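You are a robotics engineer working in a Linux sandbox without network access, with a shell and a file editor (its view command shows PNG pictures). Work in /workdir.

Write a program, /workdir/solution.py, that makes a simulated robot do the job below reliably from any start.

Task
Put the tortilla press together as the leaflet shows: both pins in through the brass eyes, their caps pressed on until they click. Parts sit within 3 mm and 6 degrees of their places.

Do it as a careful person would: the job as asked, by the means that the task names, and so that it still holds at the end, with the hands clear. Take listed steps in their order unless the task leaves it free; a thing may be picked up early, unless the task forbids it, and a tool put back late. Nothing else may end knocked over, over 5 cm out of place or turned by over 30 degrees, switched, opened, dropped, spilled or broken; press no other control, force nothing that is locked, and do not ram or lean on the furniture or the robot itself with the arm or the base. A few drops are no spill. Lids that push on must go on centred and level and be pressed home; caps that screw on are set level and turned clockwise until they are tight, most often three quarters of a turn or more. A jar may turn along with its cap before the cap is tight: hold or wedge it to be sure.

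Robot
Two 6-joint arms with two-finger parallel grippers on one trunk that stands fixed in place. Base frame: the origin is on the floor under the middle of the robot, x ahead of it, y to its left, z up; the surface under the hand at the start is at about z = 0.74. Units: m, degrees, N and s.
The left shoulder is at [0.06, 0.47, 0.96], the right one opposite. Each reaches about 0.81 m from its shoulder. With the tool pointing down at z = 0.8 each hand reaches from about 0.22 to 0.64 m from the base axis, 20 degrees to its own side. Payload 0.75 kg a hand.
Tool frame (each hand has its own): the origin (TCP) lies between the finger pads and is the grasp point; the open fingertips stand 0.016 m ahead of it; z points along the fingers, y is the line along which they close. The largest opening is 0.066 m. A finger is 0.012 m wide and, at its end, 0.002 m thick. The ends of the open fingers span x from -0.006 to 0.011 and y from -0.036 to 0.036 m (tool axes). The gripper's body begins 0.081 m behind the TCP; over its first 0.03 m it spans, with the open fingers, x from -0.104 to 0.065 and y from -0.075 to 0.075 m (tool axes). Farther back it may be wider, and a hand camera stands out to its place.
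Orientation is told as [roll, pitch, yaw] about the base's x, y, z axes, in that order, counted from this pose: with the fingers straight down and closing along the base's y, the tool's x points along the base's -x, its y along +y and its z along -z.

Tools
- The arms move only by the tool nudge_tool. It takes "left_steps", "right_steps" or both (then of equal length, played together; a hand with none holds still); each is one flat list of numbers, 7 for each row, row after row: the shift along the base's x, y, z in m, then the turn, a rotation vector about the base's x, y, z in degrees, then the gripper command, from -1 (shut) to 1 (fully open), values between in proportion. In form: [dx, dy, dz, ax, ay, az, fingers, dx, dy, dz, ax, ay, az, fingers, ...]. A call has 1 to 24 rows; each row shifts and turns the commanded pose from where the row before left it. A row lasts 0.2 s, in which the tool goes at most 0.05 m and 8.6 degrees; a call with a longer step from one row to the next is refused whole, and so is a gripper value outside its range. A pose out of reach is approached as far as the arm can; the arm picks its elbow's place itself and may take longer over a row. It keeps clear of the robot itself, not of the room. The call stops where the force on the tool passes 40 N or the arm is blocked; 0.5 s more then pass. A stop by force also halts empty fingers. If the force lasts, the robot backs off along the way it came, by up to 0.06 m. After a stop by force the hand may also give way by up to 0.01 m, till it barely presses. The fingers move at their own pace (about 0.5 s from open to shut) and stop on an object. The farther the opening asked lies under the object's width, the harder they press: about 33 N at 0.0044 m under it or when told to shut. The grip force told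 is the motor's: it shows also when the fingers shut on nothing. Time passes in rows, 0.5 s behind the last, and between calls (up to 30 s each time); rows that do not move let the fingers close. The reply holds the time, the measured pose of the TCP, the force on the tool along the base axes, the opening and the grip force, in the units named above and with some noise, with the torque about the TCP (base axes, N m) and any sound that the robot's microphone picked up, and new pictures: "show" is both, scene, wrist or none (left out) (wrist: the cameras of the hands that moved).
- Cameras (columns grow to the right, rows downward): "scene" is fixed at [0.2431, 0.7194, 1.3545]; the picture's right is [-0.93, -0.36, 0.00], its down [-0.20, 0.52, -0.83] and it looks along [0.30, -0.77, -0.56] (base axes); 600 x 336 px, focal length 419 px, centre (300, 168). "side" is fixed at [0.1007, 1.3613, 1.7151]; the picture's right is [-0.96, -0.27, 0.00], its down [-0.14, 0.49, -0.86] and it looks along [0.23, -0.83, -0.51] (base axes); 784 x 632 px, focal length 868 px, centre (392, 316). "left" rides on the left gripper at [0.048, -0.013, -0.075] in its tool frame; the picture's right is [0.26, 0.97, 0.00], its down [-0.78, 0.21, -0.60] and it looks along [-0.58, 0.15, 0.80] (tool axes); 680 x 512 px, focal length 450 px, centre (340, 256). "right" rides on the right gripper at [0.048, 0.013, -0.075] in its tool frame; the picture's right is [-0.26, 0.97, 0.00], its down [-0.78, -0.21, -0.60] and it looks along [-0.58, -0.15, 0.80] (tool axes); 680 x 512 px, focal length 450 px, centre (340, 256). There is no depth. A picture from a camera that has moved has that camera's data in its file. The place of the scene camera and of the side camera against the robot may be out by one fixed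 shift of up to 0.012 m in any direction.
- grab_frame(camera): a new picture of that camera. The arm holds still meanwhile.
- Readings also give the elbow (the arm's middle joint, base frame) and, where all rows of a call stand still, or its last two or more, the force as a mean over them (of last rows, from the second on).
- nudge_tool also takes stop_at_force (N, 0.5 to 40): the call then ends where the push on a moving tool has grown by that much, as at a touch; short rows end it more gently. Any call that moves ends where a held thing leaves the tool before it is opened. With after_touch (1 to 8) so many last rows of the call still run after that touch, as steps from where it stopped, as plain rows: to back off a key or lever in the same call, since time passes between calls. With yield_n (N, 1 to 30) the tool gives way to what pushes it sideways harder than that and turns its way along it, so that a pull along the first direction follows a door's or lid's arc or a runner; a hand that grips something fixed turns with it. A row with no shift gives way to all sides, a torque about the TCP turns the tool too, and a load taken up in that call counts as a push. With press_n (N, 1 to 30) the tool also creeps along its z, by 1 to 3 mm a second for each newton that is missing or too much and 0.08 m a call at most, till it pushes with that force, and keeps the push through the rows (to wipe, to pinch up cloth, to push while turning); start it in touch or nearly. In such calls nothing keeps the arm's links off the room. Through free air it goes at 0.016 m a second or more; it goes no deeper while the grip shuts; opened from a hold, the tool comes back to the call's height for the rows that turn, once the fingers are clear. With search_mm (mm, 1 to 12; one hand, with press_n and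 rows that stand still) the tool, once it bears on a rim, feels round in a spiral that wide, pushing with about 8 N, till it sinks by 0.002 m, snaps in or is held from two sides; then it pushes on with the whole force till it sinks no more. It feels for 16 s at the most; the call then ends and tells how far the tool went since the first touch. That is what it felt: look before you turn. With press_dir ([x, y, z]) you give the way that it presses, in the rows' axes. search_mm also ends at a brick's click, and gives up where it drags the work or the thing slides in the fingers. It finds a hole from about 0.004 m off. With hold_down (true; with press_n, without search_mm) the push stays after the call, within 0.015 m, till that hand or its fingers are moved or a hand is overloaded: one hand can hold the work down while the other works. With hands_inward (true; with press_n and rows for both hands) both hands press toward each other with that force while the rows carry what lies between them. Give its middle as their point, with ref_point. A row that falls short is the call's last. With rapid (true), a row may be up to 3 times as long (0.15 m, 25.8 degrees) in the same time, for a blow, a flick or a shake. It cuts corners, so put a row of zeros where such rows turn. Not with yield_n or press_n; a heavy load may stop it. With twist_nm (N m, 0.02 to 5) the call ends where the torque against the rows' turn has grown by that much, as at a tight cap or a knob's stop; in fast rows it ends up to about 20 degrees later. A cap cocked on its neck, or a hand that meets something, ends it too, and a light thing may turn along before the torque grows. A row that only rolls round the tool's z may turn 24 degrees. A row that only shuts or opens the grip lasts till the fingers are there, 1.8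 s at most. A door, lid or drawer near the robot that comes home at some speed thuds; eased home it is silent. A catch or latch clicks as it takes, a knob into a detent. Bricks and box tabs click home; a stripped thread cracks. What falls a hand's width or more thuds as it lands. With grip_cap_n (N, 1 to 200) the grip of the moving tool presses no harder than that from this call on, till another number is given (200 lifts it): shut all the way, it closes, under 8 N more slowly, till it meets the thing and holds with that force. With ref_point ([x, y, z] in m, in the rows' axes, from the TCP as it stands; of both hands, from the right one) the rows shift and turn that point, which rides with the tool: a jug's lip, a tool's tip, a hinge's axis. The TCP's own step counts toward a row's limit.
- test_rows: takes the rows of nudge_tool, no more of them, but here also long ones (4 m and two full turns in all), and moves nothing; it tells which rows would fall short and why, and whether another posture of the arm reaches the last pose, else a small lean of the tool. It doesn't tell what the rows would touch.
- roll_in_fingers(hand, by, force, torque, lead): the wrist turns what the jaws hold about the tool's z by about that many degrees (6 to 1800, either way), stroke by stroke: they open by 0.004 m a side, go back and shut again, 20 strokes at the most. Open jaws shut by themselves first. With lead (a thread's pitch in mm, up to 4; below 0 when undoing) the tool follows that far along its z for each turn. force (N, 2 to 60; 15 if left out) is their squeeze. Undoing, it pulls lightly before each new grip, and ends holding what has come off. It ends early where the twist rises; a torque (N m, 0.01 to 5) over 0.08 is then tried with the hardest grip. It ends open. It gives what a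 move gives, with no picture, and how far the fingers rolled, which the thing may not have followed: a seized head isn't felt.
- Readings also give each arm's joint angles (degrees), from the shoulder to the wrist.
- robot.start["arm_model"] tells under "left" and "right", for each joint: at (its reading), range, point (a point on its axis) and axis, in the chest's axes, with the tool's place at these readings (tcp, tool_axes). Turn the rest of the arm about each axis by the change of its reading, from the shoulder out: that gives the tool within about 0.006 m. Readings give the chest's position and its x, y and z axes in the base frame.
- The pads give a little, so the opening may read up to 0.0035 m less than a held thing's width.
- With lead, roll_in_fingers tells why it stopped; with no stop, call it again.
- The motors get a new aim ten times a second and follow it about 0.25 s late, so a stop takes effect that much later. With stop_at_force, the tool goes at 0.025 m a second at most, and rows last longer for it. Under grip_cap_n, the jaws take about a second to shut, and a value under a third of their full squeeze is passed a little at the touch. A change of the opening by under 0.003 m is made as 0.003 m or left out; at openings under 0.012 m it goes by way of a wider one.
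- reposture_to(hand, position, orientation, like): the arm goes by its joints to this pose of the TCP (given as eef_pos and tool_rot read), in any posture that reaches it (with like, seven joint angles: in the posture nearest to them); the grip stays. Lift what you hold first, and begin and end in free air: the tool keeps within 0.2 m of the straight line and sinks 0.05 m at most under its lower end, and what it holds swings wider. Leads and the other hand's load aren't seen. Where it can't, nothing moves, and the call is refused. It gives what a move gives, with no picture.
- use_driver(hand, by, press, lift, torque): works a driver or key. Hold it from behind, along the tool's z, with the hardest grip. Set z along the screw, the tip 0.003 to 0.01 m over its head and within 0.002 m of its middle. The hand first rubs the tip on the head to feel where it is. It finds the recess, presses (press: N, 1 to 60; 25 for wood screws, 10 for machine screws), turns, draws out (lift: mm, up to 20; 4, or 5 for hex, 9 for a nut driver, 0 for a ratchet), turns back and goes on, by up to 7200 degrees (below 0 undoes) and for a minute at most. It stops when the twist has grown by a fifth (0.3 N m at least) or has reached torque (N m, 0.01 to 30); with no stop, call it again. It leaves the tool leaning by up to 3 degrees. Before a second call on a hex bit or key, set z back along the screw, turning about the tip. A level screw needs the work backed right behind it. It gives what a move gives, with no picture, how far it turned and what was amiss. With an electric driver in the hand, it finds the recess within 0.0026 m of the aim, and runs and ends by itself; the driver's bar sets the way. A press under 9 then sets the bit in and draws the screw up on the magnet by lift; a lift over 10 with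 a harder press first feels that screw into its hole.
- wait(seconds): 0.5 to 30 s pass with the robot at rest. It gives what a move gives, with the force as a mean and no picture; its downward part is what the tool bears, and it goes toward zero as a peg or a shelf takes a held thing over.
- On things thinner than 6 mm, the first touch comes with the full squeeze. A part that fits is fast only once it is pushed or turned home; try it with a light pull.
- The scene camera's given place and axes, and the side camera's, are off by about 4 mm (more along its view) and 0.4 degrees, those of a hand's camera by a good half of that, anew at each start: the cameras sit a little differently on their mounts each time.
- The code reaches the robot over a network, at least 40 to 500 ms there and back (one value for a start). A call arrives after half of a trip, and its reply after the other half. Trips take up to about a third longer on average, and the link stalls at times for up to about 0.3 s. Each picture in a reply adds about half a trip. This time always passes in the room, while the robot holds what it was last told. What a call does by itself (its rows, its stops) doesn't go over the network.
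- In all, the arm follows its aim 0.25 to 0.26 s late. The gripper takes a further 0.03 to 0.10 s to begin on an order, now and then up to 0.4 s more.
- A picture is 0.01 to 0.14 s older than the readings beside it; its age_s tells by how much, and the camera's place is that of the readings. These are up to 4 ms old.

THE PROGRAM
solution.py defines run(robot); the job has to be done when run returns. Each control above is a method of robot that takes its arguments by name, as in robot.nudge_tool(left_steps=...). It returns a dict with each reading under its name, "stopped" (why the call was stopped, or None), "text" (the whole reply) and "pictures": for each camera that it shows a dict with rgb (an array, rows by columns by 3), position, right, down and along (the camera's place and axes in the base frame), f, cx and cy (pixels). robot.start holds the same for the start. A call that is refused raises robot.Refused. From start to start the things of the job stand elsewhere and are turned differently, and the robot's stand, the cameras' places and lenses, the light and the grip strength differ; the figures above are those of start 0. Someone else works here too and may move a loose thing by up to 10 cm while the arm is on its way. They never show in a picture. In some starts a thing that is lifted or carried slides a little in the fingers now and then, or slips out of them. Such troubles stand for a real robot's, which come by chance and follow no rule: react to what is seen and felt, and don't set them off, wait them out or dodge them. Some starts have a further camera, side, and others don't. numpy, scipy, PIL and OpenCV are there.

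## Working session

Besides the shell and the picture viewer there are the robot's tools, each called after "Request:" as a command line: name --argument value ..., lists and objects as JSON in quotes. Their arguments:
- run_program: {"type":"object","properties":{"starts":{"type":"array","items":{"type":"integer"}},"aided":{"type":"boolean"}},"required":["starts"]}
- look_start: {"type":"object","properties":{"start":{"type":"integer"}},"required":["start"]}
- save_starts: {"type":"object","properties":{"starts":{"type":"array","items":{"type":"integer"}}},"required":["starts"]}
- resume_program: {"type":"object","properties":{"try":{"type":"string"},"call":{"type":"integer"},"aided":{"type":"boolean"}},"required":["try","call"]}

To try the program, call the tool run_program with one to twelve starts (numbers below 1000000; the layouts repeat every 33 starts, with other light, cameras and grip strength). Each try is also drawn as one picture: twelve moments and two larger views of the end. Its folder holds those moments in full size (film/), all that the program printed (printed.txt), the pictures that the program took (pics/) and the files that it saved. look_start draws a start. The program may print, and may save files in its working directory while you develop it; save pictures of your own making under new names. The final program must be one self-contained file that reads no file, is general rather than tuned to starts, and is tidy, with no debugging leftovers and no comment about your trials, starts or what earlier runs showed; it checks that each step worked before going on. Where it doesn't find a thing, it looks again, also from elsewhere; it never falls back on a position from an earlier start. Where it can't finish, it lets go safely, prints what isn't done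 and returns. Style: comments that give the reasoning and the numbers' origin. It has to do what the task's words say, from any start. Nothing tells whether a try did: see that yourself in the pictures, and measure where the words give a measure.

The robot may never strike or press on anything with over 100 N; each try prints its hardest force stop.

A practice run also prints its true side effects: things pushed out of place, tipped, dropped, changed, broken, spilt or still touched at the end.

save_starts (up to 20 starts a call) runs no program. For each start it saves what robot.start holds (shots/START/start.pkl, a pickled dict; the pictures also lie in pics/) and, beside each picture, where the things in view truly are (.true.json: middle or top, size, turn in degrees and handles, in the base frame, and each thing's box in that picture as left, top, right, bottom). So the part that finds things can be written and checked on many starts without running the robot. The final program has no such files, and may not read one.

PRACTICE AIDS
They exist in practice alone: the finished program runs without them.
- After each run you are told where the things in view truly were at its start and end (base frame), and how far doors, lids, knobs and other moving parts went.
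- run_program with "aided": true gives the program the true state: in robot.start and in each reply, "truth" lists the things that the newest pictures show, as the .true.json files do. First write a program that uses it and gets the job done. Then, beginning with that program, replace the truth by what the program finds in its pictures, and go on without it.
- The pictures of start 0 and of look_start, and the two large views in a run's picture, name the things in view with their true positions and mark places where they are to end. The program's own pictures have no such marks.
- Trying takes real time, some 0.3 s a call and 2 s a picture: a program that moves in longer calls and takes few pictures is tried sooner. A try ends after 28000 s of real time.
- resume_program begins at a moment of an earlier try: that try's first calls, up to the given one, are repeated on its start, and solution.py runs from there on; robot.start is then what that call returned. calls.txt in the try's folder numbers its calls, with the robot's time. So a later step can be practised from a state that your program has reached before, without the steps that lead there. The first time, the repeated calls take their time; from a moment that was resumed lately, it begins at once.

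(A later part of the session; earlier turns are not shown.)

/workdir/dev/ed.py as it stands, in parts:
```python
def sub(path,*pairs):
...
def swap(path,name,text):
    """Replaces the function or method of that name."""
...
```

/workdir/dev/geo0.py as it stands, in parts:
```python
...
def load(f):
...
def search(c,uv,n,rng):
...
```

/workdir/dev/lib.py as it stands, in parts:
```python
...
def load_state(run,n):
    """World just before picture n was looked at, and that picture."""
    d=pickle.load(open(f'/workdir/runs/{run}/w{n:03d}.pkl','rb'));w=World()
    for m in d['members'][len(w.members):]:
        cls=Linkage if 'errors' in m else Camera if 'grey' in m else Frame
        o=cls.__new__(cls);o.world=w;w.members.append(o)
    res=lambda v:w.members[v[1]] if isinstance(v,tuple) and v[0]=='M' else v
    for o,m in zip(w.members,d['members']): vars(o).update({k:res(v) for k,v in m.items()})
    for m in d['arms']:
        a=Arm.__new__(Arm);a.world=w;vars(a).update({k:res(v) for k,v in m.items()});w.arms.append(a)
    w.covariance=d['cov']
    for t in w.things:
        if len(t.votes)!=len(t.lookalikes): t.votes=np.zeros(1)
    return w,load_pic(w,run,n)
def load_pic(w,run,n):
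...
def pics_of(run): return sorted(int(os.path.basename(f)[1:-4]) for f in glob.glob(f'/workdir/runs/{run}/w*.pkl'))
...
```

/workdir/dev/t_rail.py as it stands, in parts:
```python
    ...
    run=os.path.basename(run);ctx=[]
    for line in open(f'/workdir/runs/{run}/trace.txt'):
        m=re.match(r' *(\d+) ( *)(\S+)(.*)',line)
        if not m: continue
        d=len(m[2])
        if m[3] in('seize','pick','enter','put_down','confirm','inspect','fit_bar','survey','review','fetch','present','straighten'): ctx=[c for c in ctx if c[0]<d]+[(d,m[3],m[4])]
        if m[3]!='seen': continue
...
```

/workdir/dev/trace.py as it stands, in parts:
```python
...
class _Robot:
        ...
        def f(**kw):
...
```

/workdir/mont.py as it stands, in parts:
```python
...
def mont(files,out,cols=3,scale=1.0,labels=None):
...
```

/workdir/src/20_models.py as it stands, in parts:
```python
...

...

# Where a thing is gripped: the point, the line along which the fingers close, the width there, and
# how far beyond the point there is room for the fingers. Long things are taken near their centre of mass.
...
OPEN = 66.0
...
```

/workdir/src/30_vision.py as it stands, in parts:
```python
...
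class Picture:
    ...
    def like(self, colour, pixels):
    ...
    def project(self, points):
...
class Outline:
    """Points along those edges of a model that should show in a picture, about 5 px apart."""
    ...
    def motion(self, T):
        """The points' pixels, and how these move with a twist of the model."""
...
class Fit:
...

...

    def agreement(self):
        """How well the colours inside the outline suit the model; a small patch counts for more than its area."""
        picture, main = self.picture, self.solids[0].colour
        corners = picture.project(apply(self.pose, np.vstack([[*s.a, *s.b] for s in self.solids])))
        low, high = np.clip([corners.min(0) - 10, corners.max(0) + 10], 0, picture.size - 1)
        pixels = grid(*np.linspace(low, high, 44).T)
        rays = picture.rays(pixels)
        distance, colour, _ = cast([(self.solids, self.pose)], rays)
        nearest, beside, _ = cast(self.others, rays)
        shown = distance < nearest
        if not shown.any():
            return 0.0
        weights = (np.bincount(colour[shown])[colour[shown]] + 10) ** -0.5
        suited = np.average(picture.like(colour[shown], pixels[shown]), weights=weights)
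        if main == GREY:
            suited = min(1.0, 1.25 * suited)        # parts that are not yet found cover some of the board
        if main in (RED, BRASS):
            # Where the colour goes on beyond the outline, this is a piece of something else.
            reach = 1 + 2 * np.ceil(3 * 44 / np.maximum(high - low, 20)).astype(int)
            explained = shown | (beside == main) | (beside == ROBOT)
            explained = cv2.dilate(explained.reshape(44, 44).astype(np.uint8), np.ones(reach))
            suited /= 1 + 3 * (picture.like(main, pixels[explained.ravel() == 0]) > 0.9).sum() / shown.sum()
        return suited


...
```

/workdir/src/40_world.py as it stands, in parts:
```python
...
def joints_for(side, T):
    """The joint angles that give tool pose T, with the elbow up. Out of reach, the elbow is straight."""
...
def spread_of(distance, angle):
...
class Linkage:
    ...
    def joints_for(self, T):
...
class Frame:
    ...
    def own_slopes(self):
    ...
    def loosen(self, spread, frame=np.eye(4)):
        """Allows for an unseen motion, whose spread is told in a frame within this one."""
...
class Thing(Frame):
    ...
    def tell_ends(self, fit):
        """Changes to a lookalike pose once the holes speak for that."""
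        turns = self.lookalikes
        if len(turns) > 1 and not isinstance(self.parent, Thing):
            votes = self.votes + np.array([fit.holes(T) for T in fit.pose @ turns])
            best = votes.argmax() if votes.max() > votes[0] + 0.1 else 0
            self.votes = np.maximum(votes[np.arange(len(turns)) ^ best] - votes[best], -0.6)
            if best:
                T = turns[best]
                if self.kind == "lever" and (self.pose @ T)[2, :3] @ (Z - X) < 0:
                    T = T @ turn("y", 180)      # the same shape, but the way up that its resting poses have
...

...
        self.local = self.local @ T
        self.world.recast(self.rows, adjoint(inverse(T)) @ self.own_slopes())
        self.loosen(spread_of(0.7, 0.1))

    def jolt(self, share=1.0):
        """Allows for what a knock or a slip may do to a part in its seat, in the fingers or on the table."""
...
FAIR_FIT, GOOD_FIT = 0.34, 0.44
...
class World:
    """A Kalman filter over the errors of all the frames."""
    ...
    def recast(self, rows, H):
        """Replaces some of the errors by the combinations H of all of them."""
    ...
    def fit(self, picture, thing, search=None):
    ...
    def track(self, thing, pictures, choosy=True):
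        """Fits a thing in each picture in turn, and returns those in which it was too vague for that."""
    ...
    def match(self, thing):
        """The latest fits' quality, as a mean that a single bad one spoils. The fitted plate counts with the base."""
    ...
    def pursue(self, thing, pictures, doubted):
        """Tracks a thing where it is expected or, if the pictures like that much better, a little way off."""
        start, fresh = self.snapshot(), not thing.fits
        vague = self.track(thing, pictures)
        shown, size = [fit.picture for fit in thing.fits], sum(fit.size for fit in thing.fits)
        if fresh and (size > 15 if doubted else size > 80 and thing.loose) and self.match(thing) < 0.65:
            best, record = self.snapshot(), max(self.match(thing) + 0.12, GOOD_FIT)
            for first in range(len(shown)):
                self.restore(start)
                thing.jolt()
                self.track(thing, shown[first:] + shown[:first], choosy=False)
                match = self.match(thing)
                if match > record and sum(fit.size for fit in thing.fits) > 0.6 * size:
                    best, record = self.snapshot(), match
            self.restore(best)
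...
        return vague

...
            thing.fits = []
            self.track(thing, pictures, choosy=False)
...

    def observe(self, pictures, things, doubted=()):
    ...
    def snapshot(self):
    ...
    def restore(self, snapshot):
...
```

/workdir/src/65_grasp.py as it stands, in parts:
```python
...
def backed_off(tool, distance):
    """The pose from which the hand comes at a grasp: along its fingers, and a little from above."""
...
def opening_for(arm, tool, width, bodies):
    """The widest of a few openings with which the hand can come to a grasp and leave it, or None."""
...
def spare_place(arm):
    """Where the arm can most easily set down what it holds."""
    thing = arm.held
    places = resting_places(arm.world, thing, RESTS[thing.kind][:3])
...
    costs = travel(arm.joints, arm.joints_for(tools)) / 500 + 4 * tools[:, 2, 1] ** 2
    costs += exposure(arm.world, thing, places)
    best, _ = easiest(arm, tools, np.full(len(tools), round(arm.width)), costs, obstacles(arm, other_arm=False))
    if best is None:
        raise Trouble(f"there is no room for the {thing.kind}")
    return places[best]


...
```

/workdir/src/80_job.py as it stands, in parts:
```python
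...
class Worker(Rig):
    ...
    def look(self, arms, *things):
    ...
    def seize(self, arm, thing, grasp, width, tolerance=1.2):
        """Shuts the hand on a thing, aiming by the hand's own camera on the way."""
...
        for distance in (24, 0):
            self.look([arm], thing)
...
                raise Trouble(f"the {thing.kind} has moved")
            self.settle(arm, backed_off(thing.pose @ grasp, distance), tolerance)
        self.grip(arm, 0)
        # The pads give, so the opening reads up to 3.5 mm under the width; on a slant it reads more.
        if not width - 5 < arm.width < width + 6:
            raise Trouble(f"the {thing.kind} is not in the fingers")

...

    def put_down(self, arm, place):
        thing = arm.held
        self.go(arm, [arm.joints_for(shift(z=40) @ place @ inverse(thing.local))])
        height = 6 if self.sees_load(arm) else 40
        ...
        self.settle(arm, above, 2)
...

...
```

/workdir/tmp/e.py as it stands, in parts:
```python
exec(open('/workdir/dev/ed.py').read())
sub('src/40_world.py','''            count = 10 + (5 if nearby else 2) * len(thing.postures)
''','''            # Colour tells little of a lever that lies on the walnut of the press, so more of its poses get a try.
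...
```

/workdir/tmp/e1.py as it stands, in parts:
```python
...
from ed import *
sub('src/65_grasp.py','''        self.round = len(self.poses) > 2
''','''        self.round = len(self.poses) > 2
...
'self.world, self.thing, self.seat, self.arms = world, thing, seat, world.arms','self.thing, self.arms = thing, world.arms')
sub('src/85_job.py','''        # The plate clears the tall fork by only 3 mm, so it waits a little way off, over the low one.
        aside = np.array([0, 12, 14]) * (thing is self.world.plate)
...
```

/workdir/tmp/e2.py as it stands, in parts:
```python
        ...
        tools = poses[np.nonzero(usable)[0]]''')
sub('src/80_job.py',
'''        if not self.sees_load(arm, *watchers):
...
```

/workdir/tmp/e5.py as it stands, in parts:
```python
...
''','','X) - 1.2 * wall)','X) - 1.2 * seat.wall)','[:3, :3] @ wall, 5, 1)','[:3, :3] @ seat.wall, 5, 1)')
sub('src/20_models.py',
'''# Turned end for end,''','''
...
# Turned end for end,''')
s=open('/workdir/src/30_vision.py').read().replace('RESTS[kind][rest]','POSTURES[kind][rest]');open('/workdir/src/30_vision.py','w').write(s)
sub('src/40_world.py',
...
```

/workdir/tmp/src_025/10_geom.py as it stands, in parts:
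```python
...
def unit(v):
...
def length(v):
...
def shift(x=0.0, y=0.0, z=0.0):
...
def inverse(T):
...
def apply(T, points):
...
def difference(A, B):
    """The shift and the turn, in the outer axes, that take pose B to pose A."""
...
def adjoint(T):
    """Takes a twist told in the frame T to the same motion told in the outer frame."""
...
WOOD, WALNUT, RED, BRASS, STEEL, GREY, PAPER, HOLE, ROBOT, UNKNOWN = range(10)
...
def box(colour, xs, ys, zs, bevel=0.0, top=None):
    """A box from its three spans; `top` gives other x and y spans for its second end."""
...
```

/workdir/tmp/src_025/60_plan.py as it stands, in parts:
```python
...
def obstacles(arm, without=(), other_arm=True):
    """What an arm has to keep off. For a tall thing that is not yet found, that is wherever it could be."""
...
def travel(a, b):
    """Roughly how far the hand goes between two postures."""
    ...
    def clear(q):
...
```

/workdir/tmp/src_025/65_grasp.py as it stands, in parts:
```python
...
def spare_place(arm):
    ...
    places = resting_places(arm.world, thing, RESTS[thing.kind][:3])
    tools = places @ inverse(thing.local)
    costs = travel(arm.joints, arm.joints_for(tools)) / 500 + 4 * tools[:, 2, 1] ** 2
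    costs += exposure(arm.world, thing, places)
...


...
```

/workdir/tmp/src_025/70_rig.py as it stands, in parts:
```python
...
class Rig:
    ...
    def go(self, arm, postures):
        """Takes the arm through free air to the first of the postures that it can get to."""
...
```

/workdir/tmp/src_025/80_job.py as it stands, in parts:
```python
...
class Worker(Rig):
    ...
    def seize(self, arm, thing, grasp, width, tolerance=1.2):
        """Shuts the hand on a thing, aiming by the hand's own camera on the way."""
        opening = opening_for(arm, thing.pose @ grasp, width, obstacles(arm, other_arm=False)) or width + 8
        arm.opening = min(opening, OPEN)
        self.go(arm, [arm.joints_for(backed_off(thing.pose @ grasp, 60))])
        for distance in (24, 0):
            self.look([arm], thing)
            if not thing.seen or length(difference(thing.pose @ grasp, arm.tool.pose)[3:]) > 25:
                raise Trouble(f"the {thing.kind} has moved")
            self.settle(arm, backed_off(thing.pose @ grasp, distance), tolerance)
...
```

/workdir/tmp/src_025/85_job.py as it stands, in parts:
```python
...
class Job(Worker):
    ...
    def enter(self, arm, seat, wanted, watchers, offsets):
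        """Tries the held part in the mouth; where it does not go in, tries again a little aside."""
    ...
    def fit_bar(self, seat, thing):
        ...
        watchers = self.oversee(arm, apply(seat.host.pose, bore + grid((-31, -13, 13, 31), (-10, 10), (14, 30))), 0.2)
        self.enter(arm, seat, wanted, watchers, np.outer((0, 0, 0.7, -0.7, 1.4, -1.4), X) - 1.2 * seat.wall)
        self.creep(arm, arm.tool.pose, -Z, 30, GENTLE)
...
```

```bash
cd /workdir && python3 - <<'E'
import sys; sys.path.insert(0,'dev')
from ed import *
sub('src/20_models.py','''# Where a thing is gripped:''','''# The long edges of the lever and of the plate's rib look the same all along. Here they are drawn out
# beyond their true ends, by as far as either may have been moved.
RAILS = {"lever": (box(WALNUT, (-12, 12), (-133, 370), (-13, 13), 3.2), -13, 250),
         "plate": (box(WALNUT, (-12, 12), (-298, 132), (16, 40), 1.2), -178, 12)}
SLIDES = np.arange(-110, 111, 10)

# Where a thing is gripped:''')
sub('src/30_vision.py','''    def agreement(self):''','''    def gains(self, rail, first, last):
        """How much better a bar's ends would suit the picture after each of the SLIDES along its rail."""
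        picture, outline = self.picture, Outline(self.picture, [rail], self.pose, self.others)
        if not len(outline.points):
            return np.zeros(len(SLIDES))
        offsets, evidence = outline.match(outline.motion(self.pose)[0], 3)
        wooden = picture.like(WALNUT, picture.project(apply(self.pose, outline.points * (0.5, 1, 0.5)
                                                            + rail.centre * (0.5, 0, 0.5))))
        there = evidence * np.exp(-(offsets / 2.5) ** 2) + 0.5 * wooden - 0.8
        # Seen nearly end on, one edge passes for another.
        weights = outline.weights * (abs(unit(outline.points - inverse(self.pose)[:3, 3])[:, 1]) < 0.8)
        # Each 10 mm of the rail has one say, however large it is in the picture.
        places, piece = np.unique(outline.points[:, 1] // 10 * 10 + 5, return_inverse=True)
        says = np.bincount(piece, weights * there) / (np.bincount(piece, weights) + 1)
        scores = ((places > first + SLIDES[:, None]) & (places < last + SLIDES[:, None])) @ says - abs(SLIDES) / 500
        return scores - scores[SLIDES == 0]

    def agreement(self):''')
sub('src/40_world.py','''                self.local = self.local @ T
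                self.world.recast(self.rows, adjoint(inverse(T)) @ self.own_slopes())
                self.loosen(spread_of(0.7, 0.1))
''','''                self.rethink(T)

    def rethink(self, T):
        """Takes the thing to have been at the pose T within its present one all along."""
        self.local = self.local @ T
        self.world.recast(self.rows, adjoint(inverse(T)) @ self.own_slopes())
        self.loosen(spread_of(0.7, 0.1))
''','''            self.restore(best)
        return vague
''','''            self.restore(best)
        if doubted and shown and thing.kind in RAILS:
            self.check_ends(thing, shown)
        return vague

    def check_ends(self, thing, pictures):
        """Slides a bar along its length if the pictures show its edges to stop short, or to run on."""
        gains = sum(fit.gains(*RAILS[thing.kind]) for fit in thing.fits)
        # Each 10 mm that is plainly wrong gains about a half. The less is gained, the better the new fit has to be.
        if gains.max() > 0.45:
            former, record = self.snapshot(), max(self.match(thing) + 0.1 * (1.1 - gains.max()), GOOD_FIT + 0.1)
            thing.rethink(shift(y=SLIDES[gains.argmax()]))
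            thing.loosen((0, 6, 0, 0, 0, 0))
            thing.fits = []
            self.track(thing, pictures, choosy=False)
            if self.match(thing) < record or sum(fit.size for fit in thing.fits) < 50:
                self.restore(former)
''')
sub('src/65_grasp.py','''    tools = places @ inverse(thing.local)
    costs = travel(''','''    # If the fingertips stand out under the thing, they may touch down a little before it does.
    tools = shift(z=8) @ places @ inverse(thing.local)
    costs = travel(''')
sub('src/80_job.py','''        opening = opening_for(arm, thing.pose @ grasp, width, obstacles(arm, other_arm=False)) or width + 8
        arm.opening = min(opening, OPEN)
        self.go(arm, [arm.joints_for(backed_off(thing.pose @ grasp, 60))])
        for distance in (24, 0):
            self.look([arm], thing)
            if not thing.seen or length(difference(thing.pose @ grasp, arm.tool.pose)[3:]) > 25:
''','''        planned = thing.pose @ grasp
        arm.opening = min(opening_for(arm, planned, width, obstacles(arm, other_arm=False)) or width + 8, OPEN)
        self.go(arm, [arm.joints_for(backed_off(planned, 60))])
        for distance in (24, 0):
            self.look([arm], thing)
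            if not thing.seen or length(difference(thing.pose @ grasp, planned)) > 28:
''')
E
awk 'length>120' src/*.py; cd dev; OMP_NUM_THREADS=1 python3 t_207.py
```

```text
True
found [('bas', [(68, 166)]), ('pla', [(75, 134)]), ('boa', [(69, 154)]), ('lev', [(86, 183), (78, 210)])] bore [ 570.99 -186.56  765.34] y [-1.    0.05 -0.  ] up [-0.01 -0.    1.  ] votes [ 0.  -0.6 -0.6 -0.6] pinch [-114.2   108.45  146.29]
(('424_right',), 0.3) [('bas', [(85, 33)]), ('lev', [(93, 191)])] bore [ 609.95 -167.25  766.43] y [-1.    0.07 -0.  ] up [ 0.01 -0.    1.  ] votes [ 0.  -0.6 -0.6 -0.6] pinch [-24.88 139.19  47.43]
(('428_right',), 0.2) [('bas', [(80, 36)]), ('pla', [(74, 13)]), ('lev', [(75, 121)])] bore [ 610.37 -167.1   765.87] y [-1.    0.08 -0.  ] up [ 0.01 -0.    1.  ] votes [ 0.  -0.6 -0.6 -0.6] pinch [  0.38 147.47  18.93]
(('435_right',), 0.2) [('bas', [(82, 46)]), ('pla', [(73, 21)]), ('lev', [(82, 178)])] bore [ 610.21 -170.82  808.09] y [-1.    0.08  0.01] up [0.02 0.01 1.  ] votes [ 0.  -0.6 -0.6 -0.6] pinch [  0.22 154.27  -3.14]
(('439_right', '440_left'), 0.6) [('bas', [(76, 33), (75, 238)]), ('pla', [(88, 94), (78, 124)]), ('lev', [(84, 143), (78, 156)])] bore [259.4    2.52 871.84] y [1.   0.02 0.07] up [-0.01  0.07  1.  ] votes [ 0.  -0.6 -0.6 -0.6] pinch [  0.55 211.27  -3.07]
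   misfit (array([ -0.28, -94.37,  30.89]), np.float64(3.062087857983948)) [  55.23   54.27   38.01  -18.68   74.39 -119.58]
(('442_right', '443_left'), 0.6) [('bas', [(92, 37), (78, 231)]), ('pla', [(83, 141), (77, 125)]), ('lev', [(84, 120), (76, 147)])] bore [266.43   0.66 872.62] y [1.   0.01 0.07] up [-0.    0.07  1.  ] votes [ 0.  -0.6 -0.6 -0.6] pinch [  0.37 211.35  -3.7 ]
   misfit (array([  1.6 , -87.36,  31.46]), np.float64(3.1935653926106147)) [  54.46   55.49   35.48  -18.38   75.77 -120.35]
[ 387.98 -160.9   764.54]
True
found [('bas', [(53, 119)]), ('pla', [(57, 50)]), ('boa', [(78, 145)]), ('lev', [(90, 98)])] bore [ 383.39 -142.71  765.08] y [ 1.   -0.02 -0.  ] up [-0. -0.  1.] votes [ 0.  -0.2 -0.6 -0.6] pinch [-150.02   65.56  125.54]
(('383_right',), 0.7) [('bas', [(85, 104)]), ('lev', [(77, 163)])] bore [ 326.36 -120.65  765.47] y [ 1.   -0.02 -0.  ] up [-0.01 -0.    1.  ] votes [ 0.  -0.2 -0.6 -0.6] pinch [ 20.28 159.82  42.45]
(('386_right',), 0.4) [('bas', [(74, 128)]), ('lev', [(87, 208)])] bore [ 326.88 -120.71  765.61] y [ 1.   -0.02 -0.  ] up [-0. -0.  1.] votes [ 0.  -0.2 -0.6 -0.6] pinch [ -0.84 177.84  20.09]
(('396_right',), 0.2) [('bas', [(47, 47)]), ('pla', [(54, 17)]), ('lev', [(77, 192)])] bore [ 309.56 -109.09  805.88] y [ 1.    0.01 -0.01] up [-0.   -0.01  1.  ] votes [ 0.  -0.2 -0.6 -0.6] pinch [  0.03 182.32  -4.37]
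(('400_right', '401_left'), 0.6) [('bas', [(75, 176), (53, 12)]), ('pla', [(81, 116), (73, 113)]), ('lev', [(88, 129), (73, 100)])] bore [216.45  13.29 875.08] y [1.   0.02 0.06] up [0.   0.06 1.  ] votes [ 0.  -0.2 -0.6 -0.6] pinch [ -0.16 181.5   -4.8 ]
   misfit (array([-13.91, -91.34,  31.65]), np.float64(3.041357069224287)) [  60.51   48.23   48.01  -13.12   76.36 -119.69]
(('403_right', '404_left'), 0.5) [('bas', [(62, 87), (78, 202)]), ('pla', [(72, 84), (75, 124)]), ('lev', [(87, 142), (71, 131)])] bore [235.83   0.48 876.37] y [1.   0.02 0.05] up [-0.    0.05  1.  ] votes [ 0.  -0.2 -0.6 -0.6] pinch [ -0.17 180.22  -4.77]
   misfit (array([ -2.75, -71.95,  32.76]), np.float64(2.1406258113081957)) [  58.     47.41   49.7   -12.58   74.95 -121.56]
(('412_right', '413_left'), 0.5) [('bas', [(66, 85), (78, 199)]), ('pla', [(87, 73), (73, 122)]), ('lev', [(87, 151), (72, 125)])] bore [233.15   0.88 871.73] y [1.   0.   0.02] up [0.   0.02 1.  ] votes [ 0.  -0.2 -0.6 -0.6] pinch [ -0.16 180.17  -4.74]
   misfit (array([ -3.67, -74.76,  28.1 ]), np.float64(0.7498701187484775)) [  57.46   48.69   48.81  -10.63   76.24 -121.65]
[ 380.22 -162.42  766.73]
```

```bash
cd /workdir/dev && cat > t_rail3.py <<'E'
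from lib import *
import re
_ce=World.check_ends;hits=[]
def ce(w,t,p):
    a=t.local;q=w.match(t);g=sum(fit.gains(*RAILS[t.kind]) for fit in t.fits).max();_ce(w,t,p)
    if t.local is not a: hits.append((round(g,2),round((inverse(a)@t.local)[1,3],1),round(q,2),round(w.match(t),2)))
World.check_ends=ce
res=collections.defaultdict(list);moves=[]
for run in sorted(glob.glob('/workdir/runs/'+sys.argv[1]+'_start*')):
    run=os.path.basename(run);ctx=[];first=False
    for line in open(f'/workdir/runs/{run}/trace.txt'):
        m=re.match(r' *(\d+) ( *)(\S+)(.*)',line)
        if not m: continue
        d=len(m[2])
        if m[3] in('seize','pick','enter','put_down','confirm','inspect','fit_bar','survey','review','fetch','present','straighten'): ctx=[c for c in ctx if c[0]<d]+[(d,m[3],m[4])];first=True
        if m[3]!='seen': continue
        ctx=[c for c in ctx if c[0]<d-1]
        if not ctx or ctx[-1][1]=='survey': continue
        ns=eval(m[4][:m[4].index(']')+1]);was,first=first,False
        if not ns: continue
        c=ctx[-1][1]
        for kind in RAILS:
            if kind[:3]+':' not in line or not(c=='review' or any(x[2].endswith(kind) or ' '+kind+' [' in x[2] for x in ctx)): continue
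            w,p=load_state(run,ns[-1]);pics=[load_pic(w,run,n) for n in ns];t=getattr(w,kind)
            if not t.known or (c=='inspect' and not t.parent and kind=='lever'): continue
            if t.parent and not isinstance(t.parent,Thing): t.jolt(.12)
            s=w.snapshot();hits.clear();w.observe(pics,[w.base,w.plate,t],[t]);T=t.pose;res['all'].append(0)
            if hits: print(run,ns,c,kind,hits,flush=True)
            if was and c=='enter' and len(ns)==2 and kind=='lever':
                for dy in(-70,-40,-25,-12,12,25,40,70):
                    w.restore(s);t.rethink(shift(y=dy));w.observe(pics,[w.base,w.plate,t],[t]);res[kind,dy].append(int(round((inverse(T)@t.pose)[1,3])))
print(len(res.pop('all')))
for k in sorted(res): print(k,res[k])
E
export OMP_NUM_THREADS=1; (timeout 570 python3 t_rail3.py '02[46]' > ../tmp/ra.txt 2>&1 & timeout 570 python3 t_rail3.py '023' > ../tmp/rb.txt 2>&1; wait); sed 's/np.float64//g' ../tmp/ra.txt ../tmp/rb.txt
```

```text
720
('lever', -70) [0, 0, 0, -65, 0, 0, 0, 0, 0, 0, 0, 0, 1, 1, 0]
('lever', -40) [0, 0, 0, -43, 0, 0, 0, 0, -33, 0, 0, 0, 1, -18, 0]
('lever', -25) [0, 0, 0, -24, 0, 0, 0, 0, -32, 0, 0, 0, 1, 0, 0]
('lever', -12) [0, 0, -1, -2, 0, -7, -7, -1, -9, 0, 0, -4, 0, -16, -11]
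('lever', 12) [19, 8, 0, 10, 12, 11, 1, 11, 8, 10, 1, 14, 0, 8, 13]
('lever', 25) [26, 0, 24, 26, 19, 0, 0, 0, 27, 0, 0, 0, 24, 0, 19]
('lever', 40) [0, 0, 0, 0, 0, 0, 0, 0, 40, 0, 20, 0, 0, 0, 7]
('lever', 70) [0, 0, 0, 0, 0, -1, 0, 0, 68, 53, 66, 0, 71, 0, 1]
023_start154 [39] seize lever [((0.66), (3.3), (0.74), (0.86))]
563
('lever', -70) [-72, 0, 0, 0, 0, 0, 0, 0, 0, 0, 0]
('lever', -40) [0, 0, 0, -16, 0, 0, 0, 0, 0, 0, 0]
('lever', -25) [0, -6, 0, 0, 0, 0, -6, 0, 0, 0, 0]
('lever', -12) [0, -1, 0, 0, 0, 0, -6, 0, -4, -7, 0]
('lever', 12) [0, 12, 13, 2, 12, 14, 5, 4, 13, 18, 10]
('lever', 25) [22, 22, 0, 0, 0, 19, 0, 0, 0, 21, 28]
('lever', 40) [0, 6, 0, 0, 0, 0, 0, 0, 0, 0, 39]
('lever', 70) [0, 0, 0, 7, 50, 0, 0, 0, 0, 0, 13]
```

```bash
cd /workdir/dev && cat > t_rail4.py <<'E'
from lib import *
import re
DS=(0,-70,-40,-25,-12,12,25,40,70)
for run in sorted(glob.glob('/workdir/runs/'+sys.argv[1]+'_start*')):
    run=os.path.basename(run);lines=open(f'/workdir/runs/{run}/trace.txt').readlines()
    for i,line in enumerate(lines):
        if not re.search(r'enter \w+ lever \[',line): continue
        looks=[eval(re.search(r'\[.*?\]',l)[0]) for l in lines[i:i+40] if ' seen ' in l][:2]
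        if len(looks[0])<2: continue
        out=[]
        for ns in looks[:1]:
            w,p=load_state(run,ns[-1]);pics=[load_pic(w,run,n) for n in ns];t=w.lever;t.jolt(.12)
            s=w.snapshot();w.observe(pics,[w.base,w.plate,t],[t]);T=inverse(w.base.pose)@t.pose;q=[(int(100*f.quality),int(f.size)) for f in t.fits]
            for dy in DS:
                w.restore(s);t.rethink(shift(y=dy));t.loosen((0,float(sys.argv[2]),0,0,0,0));w.observe(pics,[w.base,w.plate,t],[t]);out.append('%5.1f'%(inverse(T)@inverse(w.base.pose)@t.pose)[1,3])
        print(run,looks[0],*out,q,flush=True)
E
export OMP_NUM_THREADS=1; (timeout 570 python3 t_rail4.py '02[46]' 8 > ../tmp/ra.txt 2>&1 & timeout 570 python3 t_rail4.py '02[23]' 8 > ../tmp/rb.txt 2>&1; wait); cat ../tmp/ra.txt ../tmp/rb.txt
```

```text
024_start167 [311, 312]  -0.1  -0.0  -0.4  -0.2  -0.1  -0.0  15.7  -0.0  -0.0 [(80, 119), (82, 112)]
024_start169 [384, 385]   0.0   0.0   0.1   0.1   0.0   0.0   0.1   0.3   0.3 [(80, 148), (81, 170)]
024_start171 [406, 407]   0.0   0.1   0.1  -0.3  -0.0   0.0  -0.4  -0.2   0.1 [(83, 204), (66, 147)]
024_start173 [305, 306]  -0.2 -43.8 -18.9  -0.5  -0.3  -0.1  -0.1  -0.2  18.7 [(92, 151), (72, 58)]
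024_start174 [352, 353]  -0.0  -0.0  -0.0  -0.2  -0.1   0.1   0.1  29.4   0.1 [(88, 164), (82, 58)]
024_start175 [330, 331]   0.0  -0.1  -0.1  -0.0  -0.0  -0.4   0.2  -0.1  -0.8 [(87, 160), (76, 77)]
024_start176 [425, 426]  -0.1  -0.1  -0.1  -0.1  -0.1  -0.0   0.0  -0.1  -0.0 [(85, 195), (82, 104)]
024_start176 [573, 574]  -0.0  -0.1  -8.0  -0.0  -0.1  10.9   0.0   0.0   0.0 [(85, 198), (82, 98)]
024_start178 [386, 387]   0.1 -70.4 -32.1  -0.1  -0.0   0.1   0.1  19.7  64.8 [(90, 170), (64, 53)]
024_start187 [405, 406]  -0.0  -0.1  -0.0  -0.1  -0.1  -0.0   0.0  -0.0  70.3 [(94, 144), (76, 58)]
024_start191 [327, 328]   0.1  -0.0  -0.0   0.2   0.1   0.3   0.4  28.5   0.3 [(68, 161), (71, 71)]
024_start193 [262, 263]   0.2   0.2  -0.3   0.1   0.0  18.7  17.1   0.2  -0.1 [(73, 193), (83, 102)]
024_start194 [315, 316]   0.8   0.4   0.3   0.5   0.8   0.5   0.0  53.0   0.2 [(86, 169), (72, 70)]
026_start199 [306, 307]   0.0   0.8 -18.3   0.5   0.6   0.1   0.2   0.0   0.1 [(90, 186), (81, 96)]
026_start207 [383, 384]  -0.0   0.1   0.2  -0.2  -0.1   0.1  18.4  27.0   0.2 [(90, 183), (87, 90)]
022_start132 [314, 315]   0.2   0.2   0.1  -0.1   0.1   0.3   0.4  37.4  60.4 [(87, 163), (74, 51)]
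022_start135 [385, 386]   0.5   0.5   0.5   0.5   0.4   0.5  16.2   0.2   0.4 [(85, 129), (79, 131)]
022_start137 [357, 358]   0.0   0.1   0.1   0.0  -0.0   0.2   0.2   0.2   0.2 [(87, 188), (79, 62)]
022_start139 [307, 308]   0.1   0.2   0.2   0.1   0.0   0.1   0.2  16.9   0.3 [(91, 180), (79, 115)]
022_start140 [323, 324]  -0.1   0.0  -0.3  -0.2  -0.2  -0.0   0.0  16.7   0.0 [(81, 141), (80, 115)]
022_start144 [336, 337]   0.1  -0.1  -0.1   0.0   0.1   0.1   0.3  -0.0  -0.0 [(90, 138), (87, 121)]
022_start147 [387, 388]   0.0   0.0   0.0  -0.1  -0.0   0.1   0.1  26.9   0.0 [(88, 178), (84, 113)]
022_start148 [311, 312]  -0.0  -0.1  -5.8  -0.1  -0.1   0.0   0.1  -0.1   0.1 [(87, 170), (79, 91)]
022_start149 [294, 295]   0.1  -0.0 -16.4  -0.1  -0.2   0.1   0.0  -0.1  -0.3 [(89, 122), (78, 95)]
022_start150 [320, 321]   0.0  -1.0  -9.4   0.1   0.1   0.1  -0.1   1.9  -0.3 [(75, 182), (71, 77)]
022_start151 [341, 342]  -0.0   0.0  -0.0  -0.1  -0.1   0.0   0.1  19.3   0.1 [(91, 132), (81, 95)]
022_start152 [309, 310]  -0.1  -0.1  -0.1  -9.4  -0.1   0.0   0.1   0.1  74.2 [(90, 178), (80, 69)]
023_start154 [408, 409]   0.1   0.0  -0.0   0.0  -0.0  21.6  21.6   0.0   0.2 [(84, 88), (91, 150)]
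023_start155 [370, 371]   0.0   0.1  -5.9  -0.2  -0.0  15.1  22.1   4.6   0.0 [(85, 175), (73, 147)]
023_start156 [276, 277]   0.0  -0.1  -0.1  -0.2  -0.1   0.0  11.9  16.3  -0.0 [(85, 171), (83, 107)]
023_start158 [368, 369]   0.1 -15.8 -28.8  -0.3   0.0  -0.4  -0.1  -0.2  73.3 [(68, 60), (84, 128)]
023_start159 [318, 319]  -0.0  -0.0  -8.8  -0.2  -0.1   0.0  18.3  -0.1  60.5 [(84, 138), (78, 83)]
023_start160 [271, 272]  -0.1  -0.1  -0.0  -0.2  -0.1  -0.1   1.3  18.5  -0.0 [(92, 176), (84, 55)]
023_start161 [288, 289]   0.1   0.0   0.0  -5.6  -5.7   0.2   0.3   0.2   0.2 [(87, 123), (83, 96)]
023_start162 [396, 397]   0.0  -0.1  -0.1  -0.1  -0.0   0.1   0.2   0.1   0.0 [(87, 160), (72, 60)]
023_start163 [394, 395]  -0.0  -0.2 -16.0  -0.2  -0.1   0.0   0.1  -0.1   0.0 [(83, 185), (84, 96)]
023_start164 [322, 323]  -0.1  -0.1  -0.0  -0.2  -0.1   0.0   0.1  18.3   0.3 [(91, 178), (81, 107)]
023_start166 [289, 290]  -0.1  -0.0  -0.2  -0.2   0.1   0.4   0.1   0.1  60.1 [(85, 187), (86, 92)]
```

```bash
cd /workdir && python3 - <<'E'
import sys; sys.path.insert(0,'dev')
from ed import *
sub('src/85_job.py','''        self.enter(arm, seat, wanted, watchers, np.outer(''','''        if watchers and thing is self.world.lever:
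            thing.loosen((0, 6, 0, 0, 0, 0))        # the hand that holds it cannot see it slide lengthways
        self.enter(arm, seat, wanted, watchers, np.outer(''')
E
cd dev && cat > t_seize.py <<'E'
from lib import *
import re
out=[]
for run in sorted(glob.glob('/workdir/runs/02[1-6]_start*/trace.txt')):
    lines=open(run).readlines();run=run.split('/')[-2];ns=pics_of(run)
    for i,line in enumerate(lines):
        m=re.match(r' *(\d+) ( *)seize (\w+) (\w+) ',line)
        if not m: continue
        looks=[];bad=False
        for l in lines[i+1:]:
            if len(re.match(r' *\d+ ( *)',l)[1])<=len(m[2]): break
            if ' seen ' in l: looks+=eval(re.search(r'\[.*?\]',l)[0])
            bad|='TROUBLE' in l
        if len(looks)<2 or bad: continue
        a,b=[pickle.load(open(f'/workdir/runs/{run}/w{n:03d}.pkl','rb'))['members'] for n in looks[:2]]
        d=[difference(y['local']@shift(*x['middle']),x['local']@shift(*x['middle'])) for x,y in zip(a[:10],b[:10]) if x['kind']==m[4]]
        d=max(d,key=length);out.append((length(d),run,looks[0],m[4],d))
out.sort(key=lambda o:-o[0]);print(len(out))
for o in out[:12]: print('%.1f'%o[0],*o[1:])
E
OMP_NUM_THREADS=1 python3 t_seize.py
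```

```text
596
28.8 024_start191 84 plate [28.12  5.95 -0.17 -0.42 -0.   -0.54]
7.0 022_start137 41 lever [-1.94 -6.76 -0.16 -0.16 -0.1   0.01]
4.5 021_start124 182 pin [-1.94 -1.24  0.18  2.12 -0.26  3.26]
4.5 021_start105 165 pin [-0.98 -3.72  0.41  2.26  0.19 -0.29]
2.8 024_start176 301 cap [-0.07 -2.43 -1.36 -0.03 -0.09 -0.03]
2.7 024_start193 81 pin [ 0.01 -2.68 -0.5   0.14 -0.22  0.11]
2.6 021_start110 318 cap [-0.02 -2.26 -1.32  0.11 -0.05  0.05]
2.4 024_start176 185 pin [-0.39 -0.59 -0.19  2.31 -0.01  0.18]
2.4 022_start137 347 lever [ 1.07 -0.9  -0.84  1.13  1.   -0.96]
2.4 023_start162 449 pin [-0.85 -0.38 -0.17  2.18 -0.21  0.22]
2.3 021_start101 448 pin [-0.68  0.01  0.    2.16 -0.16 -0.19]
2.3 022_start144 374 pin [ 0.11 -0.15  0.15  2.22 -0.1  -0.42]
```

```bash
cd /workdir && python3 - <<'E'
import sys; sys.path.insert(0,'dev')
from ed import *
sub('src/80_job.py','planned)) > 28:','planned)) > 18:')
sub('src/20_models.py','(-13, 13), 3.2), -13, 250)','(-13, 13), 3.2), -3, 250)')
swap('src/40_world.py','check_ends','''
    def check_ends(self, thing, pictures):
        """Slides a bar along its length if the pictures show its edges to stop short, or to run on."""
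        gains = sum(fit.gains(*RAILS[thing.kind]) for fit in thing.fits)
        best = start = self.snapshot()
        record = self.match(thing) + 0.09
        # Each 10 mm that is plainly wrong gains about a half. The less is gained, the better the new fit has to be.
        for gain, slide in sorted(zip(gains, SLIDES), reverse=True)[:min(3, (gains > 0.35).sum())]:
            self.restore(start)
            thing.rethink(shift(y=slide))
            thing.loosen((0, 5, 0, 0, 0, 0))
            thing.fits = []
            self.track(thing, pictures, choosy=False)
            match = self.match(thing)
            if match > max(record - 0.1 * gain, GOOD_FIT + 0.1) and sum(fit.size for fit in thing.fits) > 50:
                best, record = self.snapshot(), match + 0.1 * gain
        self.restore(best)
''')
E
cd dev; export OMP_NUM_THREADS=1; (timeout 570 python3 t_rail4.py '02[46]' 6 > ../tmp/ra.txt 2>&1 & timeout 570 python3 t_rail4.py '02[23]' 6 > ../tmp/rb.txt 2>&1; wait); cat ../tmp/ra.txt ../tmp/rb.txt | cut -c1-78
```

```text
024_start167 [311, 312]  -0.1   0.0 -13.9  -0.0  -0.2   0.0  15.8  -0.1  -0.0 
024_start169 [384, 385]   0.0   0.0   0.1   0.1  -0.0   0.1   0.1   0.3   0.4 
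024_start171 [406, 407]   0.0  -0.0  -0.2  -0.1  -0.1   0.1  -0.3   0.1   0.0 
024_start173 [305, 306]  -0.2 -52.8 -20.2  -0.6  -0.3  -0.0  -0.2  -0.2  -0.1 
024_start174 [352, 353]  -0.0  -0.1  -0.1 -17.4  -0.1   0.1   4.8  -0.0  -0.0 
024_start175 [330, 331]  -0.0  -0.1  -0.2 -16.2  -0.1  -0.3  -0.0  -0.1  -0.3 
024_start176 [425, 426]  -0.0  -0.2  -0.2  -6.8  -0.1   0.0   6.1  -0.2  -0.1 
024_start176 [573, 574]  -0.0  -0.0  -8.0 -17.9 -17.7  10.9   0.0   0.0  -0.1 
024_start178 [386, 387]   0.1 -70.4 -32.8  -9.0  -0.1   0.1   0.1   0.1  66.1 
024_start187 [405, 406]  -0.1  -0.2  -0.2 -17.4  -0.1   0.0  -0.1  -0.0   0.1 
024_start191 [327, 328]   0.4   0.3   0.3   0.2   0.3   0.5   0.5   0.4   0.3 
024_start193 [262, 263]   0.1   0.4  -0.4   0.0   7.9   0.2  14.0   0.0  -0.2 
024_start194 [315, 316]   0.8   0.9  -0.0  -0.1   0.5  -0.1  -0.0   0.0   0.1 
026_start199 [306, 307]   0.0  -0.1 -18.4 -18.6   0.6   0.2   0.9   0.5  -0.0 
026_start207 [383, 384]  -0.0   0.1   0.1 -15.9  -0.1   0.1   0.1   0.2   0.2 
022_start132 [314, 315]   0.2   0.2   0.1  -0.1   0.0   0.3   0.4   0.3  62.5 
022_start135 [385, 386]   0.5   0.4   0.3   0.3   0.4   0.6   0.6   0.1   0.3 
022_start137 [357, 358]   0.0   0.1  -0.1  -0.0  -0.0   0.2   0.1   0.1   0.2 
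022_start139 [307, 308]   0.1   0.1   0.0   0.0   0.0   0.1  13.0   0.2   0.4 
022_start140 [323, 324]  -0.1  -0.0  -0.1  -0.3  -0.2   0.0   0.1   0.0  -0.1 
022_start144 [336, 337]   0.1   0.2  -0.2  -0.1   0.0   0.1   0.4  -0.1  -0.3 
022_start147 [387, 388]   0.0  -0.0  -0.1 -18.3  -0.1   0.1  -0.0   0.2  -0.1 
022_start148 [311, 312]  -0.0  -0.3  -0.2  -5.8  -0.1   0.0  -0.1  -0.1  -0.2 
022_start149 [294, 295]   0.1  -0.1 -16.3 -15.8  -0.2   0.2   0.1  -0.1  -0.1 
022_start150 [320, 321]   0.0  -1.0 -10.4   0.1   0.1   0.0  -0.1   0.1  -0.3 
022_start151 [341, 342]  -0.0   0.0  -0.1 -17.9  -0.1   0.1  -0.0  -0.0  -0.1 
022_start152 [309, 310]  -0.1  -0.2  -0.2 -19.2  -0.2   0.0   4.9  -0.2  74.2 
023_start154 [408, 409]   0.1  -0.2  -0.1  -0.1  -0.0  -0.1  -0.0   0.0   0.1 
023_start155 [370, 371]   0.0   0.0  -5.9  -0.2  -0.1   0.1   0.1   0.0   0.0 
023_start156 [276, 277]  -0.0  -0.2 -16.6 -16.5  -0.2   0.1  -0.1  -0.1   0.4 
023_start158 [368, 369]  -0.8  -0.2 -27.2  -0.0   0.1   0.0   0.0   0.3  67.1 
023_start159 [318, 319]  -0.0  -0.1 -12.9  -0.4  -0.2   0.1  -0.1  -0.1  -0.1 
023_start160 [271, 272]  -0.1  -0.0  -0.1  -0.2  -0.2  -0.0  -0.2  -0.2  -0.2 
023_start161 [288, 289]   0.1  -0.0   0.0  -0.1  -5.7   0.2   1.2   0.1   0.1 
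023_start162 [396, 397]   0.0  -0.6  -0.1   0.4  -0.1   0.1   0.0   0.0  -0.0 
023_start163 [394, 395]  -0.0  -0.3 -16.0 -22.1  -0.1   0.1  -0.1  -0.1  -0.1 
023_start164 [322, 323]  -0.1  -0.1  -0.1  -0.1  -0.2   0.0  18.3   0.1   0.1 
023_start166 [289, 290]   0.2  -0.1   0.1   0.1  -0.2  -0.0   0.1   0.0  -0.0 
```

```bash
cd /workdir && sed -i 's/(-13, 13), 3.2), -3, 250)/(-13, 13), 3.2), -13, 250)/' src/20_models.py && cd dev; export OMP_NUM_THREADS=1; (timeout 570 python3 t_rail4.py '02[46]' 7 > ../tmp/ra.txt 2>&1 & timeout 570 python3 t_rail4.py '02[23]' 7 > ../tmp/rb.txt 2>&1; wait); cat ../tmp/ra.txt ../tmp/rb.txt | awk '{for(i=4;i<=12;i++) if($i>3||$i<-3) c[i]++} END{for(i=4;i<=12;i++) printf "%d ",c[i]; print NR}'
sed -i 's/if was and c==.enter. and/if 0 and/' t_rail3.py; (timeout 400 python3 t_rail3.py '02[246]' > ../tmp/ra.txt 2>&1 & timeout 400 python3 t_rail3.py '02[13]' > ../tmp/rb.txt 2>&1; wait); sed 's/np.float64//g' ../tmp/ra.txt ../tmp/rb.txt
```

```text
0 2 7 4 1 2 15 8 7 38
022_start132 [191] enter plate [((0.37), (0.4), (0.67), (0.75))]
022_start135 [109] inspect plate [((0.77), (8.1), (0.62), (0.84))]
022_start137 [48] seize lever [((0.82), (92.5), (0.51), (0.71))]
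022_start152 [22] seize lever [((0.95), (28.7), (0.84), (0.9))]
023_start154 [39] seize lever [((0.66), (22.0), (0.74), (0.77))]
023_start154 [396] seize lever [((0.85), (-19.7), (0.76), (0.78))]
```

```bash
cd /workdir && python3 - <<'E'
import cv2
from mont import mont
L=[('022_start152',22),('023_start154',39),('022_start137',48),('024_start187',19)]
mont([cv2.imread(f'runs/{r}/o{n:03d}.jpg') for r,n in L],'tmp/m1.png',4,.62,[f'{r} {n}' for r,n in L])
E
cat runs/022_start137/printed.txt runs/022_start152/printed.txt runs/023_start154/printed.txt
```

```text
Trouble: the lever has slipped in the fingers.
The press is assembled.
The press is assembled.
Trouble: the plate lies badly in the fingers.
The press is assembled.
```

View /workdir/tmp/m1.png

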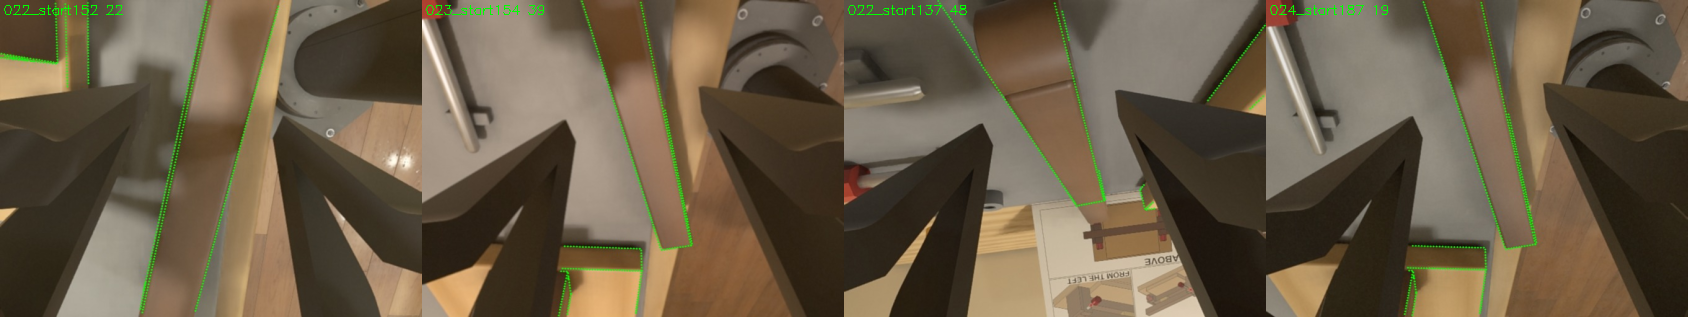

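```bash
cd /workdir && diff -r tmp/src_025 src
```

```text
diff -r tmp/src_025/20_models.py src/20_models.py
69a70,75
> # The long edges of the lever and of the plate's rib look the same all along. Here they are drawn out
> # beyond their true ends, by as far as either may have been moved.
> RAILS = {"lever": (box(WALNUT, (-12, 12), (-133, 370), (-13, 13), 3.2), -13, 250),
>          "plate": (box(WALNUT, (-12, 12), (-298, 132), (16, 40), 1.2), -178, 12)}
> SLIDES = np.arange(-110, 111, 10)
> 
diff -r tmp/src_025/30_vision.py src/30_vision.py
271a272,288
>     def gains(self, rail, first, last):
>         """How much better a bar's ends would suit the picture after each of the SLIDES along its rail."""
>         picture, outline = self.picture, Outline(self.picture, [rail], self.pose, self.others)
>         if not len(outline.points):
>             return np.zeros(len(SLIDES))
>         offsets, evidence = outline.match(outline.motion(self.pose)[0], 3)
>         wooden = picture.like(WALNUT, picture.project(apply(self.pose, outline.points * (0.5, 1, 0.5)
>                                                             + rail.centre * (0.5, 0, 0.5))))
>         there = evidence * np.exp(-(offsets / 2.5) ** 2) + 0.5 * wooden - 0.8
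>         # Seen nearly end on, one edge passes for another.
>         weights = outline.weights * (abs(unit(outline.points - inverse(self.pose)[:3, 3])[:, 1]) < 0.8)
>         # Each 10 mm of the rail has one say, however large it is in the picture.
>         places, piece = np.unique(outline.points[:, 1] // 10 * 10 + 5, return_inverse=True)
>         says = np.bincount(piece, weights * there) / (np.bincount(piece, weights) + 1)
>         scores = ((places > first + SLIDES[:, None]) & (places < last + SLIDES[:, None])) @ says - abs(SLIDES) / 500
>         return scores - scores[SLIDES == 0]
> 
diff -r tmp/src_025/40_world.py src/40_world.py
190,192c190,196
<                 self.local = self.local @ T
<                 self.world.recast(self.rows, adjoint(inverse(T)) @ self.own_slopes())
<                 self.loosen(spread_of(0.7, 0.1))
---
>                 self.rethink(T)
> 
>     def rethink(self, T):
>         """Takes the thing to have been at the pose T within its present one all along."""
>         self.local = self.local @ T
>         self.world.recast(self.rows, adjoint(inverse(T)) @ self.own_slopes())
>         self.loosen(spread_of(0.7, 0.1))
330a335,336
>         if doubted and shown and thing.kind in RAILS:
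>             self.check_ends(thing, shown)
331a338,354
> 
>     def check_ends(self, thing, pictures):
>         """Slides a bar along its length if the pictures show its edges to stop short, or to run on."""
>         gains = sum(fit.gains(*RAILS[thing.kind]) for fit in thing.fits)
>         best = start = self.snapshot()
>         record = self.match(thing) + 0.09
>         # Each 10 mm that is plainly wrong gains about a half. The less is gained, the better the new fit has to be.
>         for gain, slide in sorted(zip(gains, SLIDES), reverse=True)[:min(3, (gains > 0.35).sum())]:
>             self.restore(start)
>             thing.rethink(shift(y=slide))
>             thing.loosen((0, 5, 0, 0, 0, 0))
>             thing.fits = []
>             self.track(thing, pictures, choosy=False)
>             match = self.match(thing)
>             if match > max(record - 0.1 * gain, GOOD_FIT + 0.1) and sum(fit.size for fit in thing.fits) > 50:
>                 best, record = self.snapshot(), match + 0.1 * gain
>         self.restore(best)
diff -r tmp/src_025/65_grasp.py src/65_grasp.py
157c157,158
<     tools = places @ inverse(thing.local)
---
>     # If the fingertips stand out under the thing, they may touch down a little before it does.
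>     tools = shift(z=8) @ places @ inverse(thing.local)
diff -r tmp/src_025/80_job.py src/80_job.py
107,109c107,109
<         opening = opening_for(arm, thing.pose @ grasp, width, obstacles(arm, other_arm=False)) or width + 8
<         arm.opening = min(opening, OPEN)
<         self.go(arm, [arm.joints_for(backed_off(thing.pose @ grasp, 60))])
---
>         planned = thing.pose @ grasp
>         arm.opening = min(opening_for(arm, planned, width, obstacles(arm, other_arm=False)) or width + 8, OPEN)
>         self.go(arm, [arm.joints_for(backed_off(planned, 60))])
112c112
<             if not thing.seen or length(difference(thing.pose @ grasp, arm.tool.pose)[3:]) > 25:
---
>             if not thing.seen or length(difference(thing.pose @ grasp, planned)) > 18:
diff -r tmp/src_025/85_job.py src/85_job.py
115a116,117
>         if watchers and thing is self.world.lever:
>             thing.loosen((0, 6, 0, 0, 0, 0))        # the hand that holds it cannot see it slide lengthways
```

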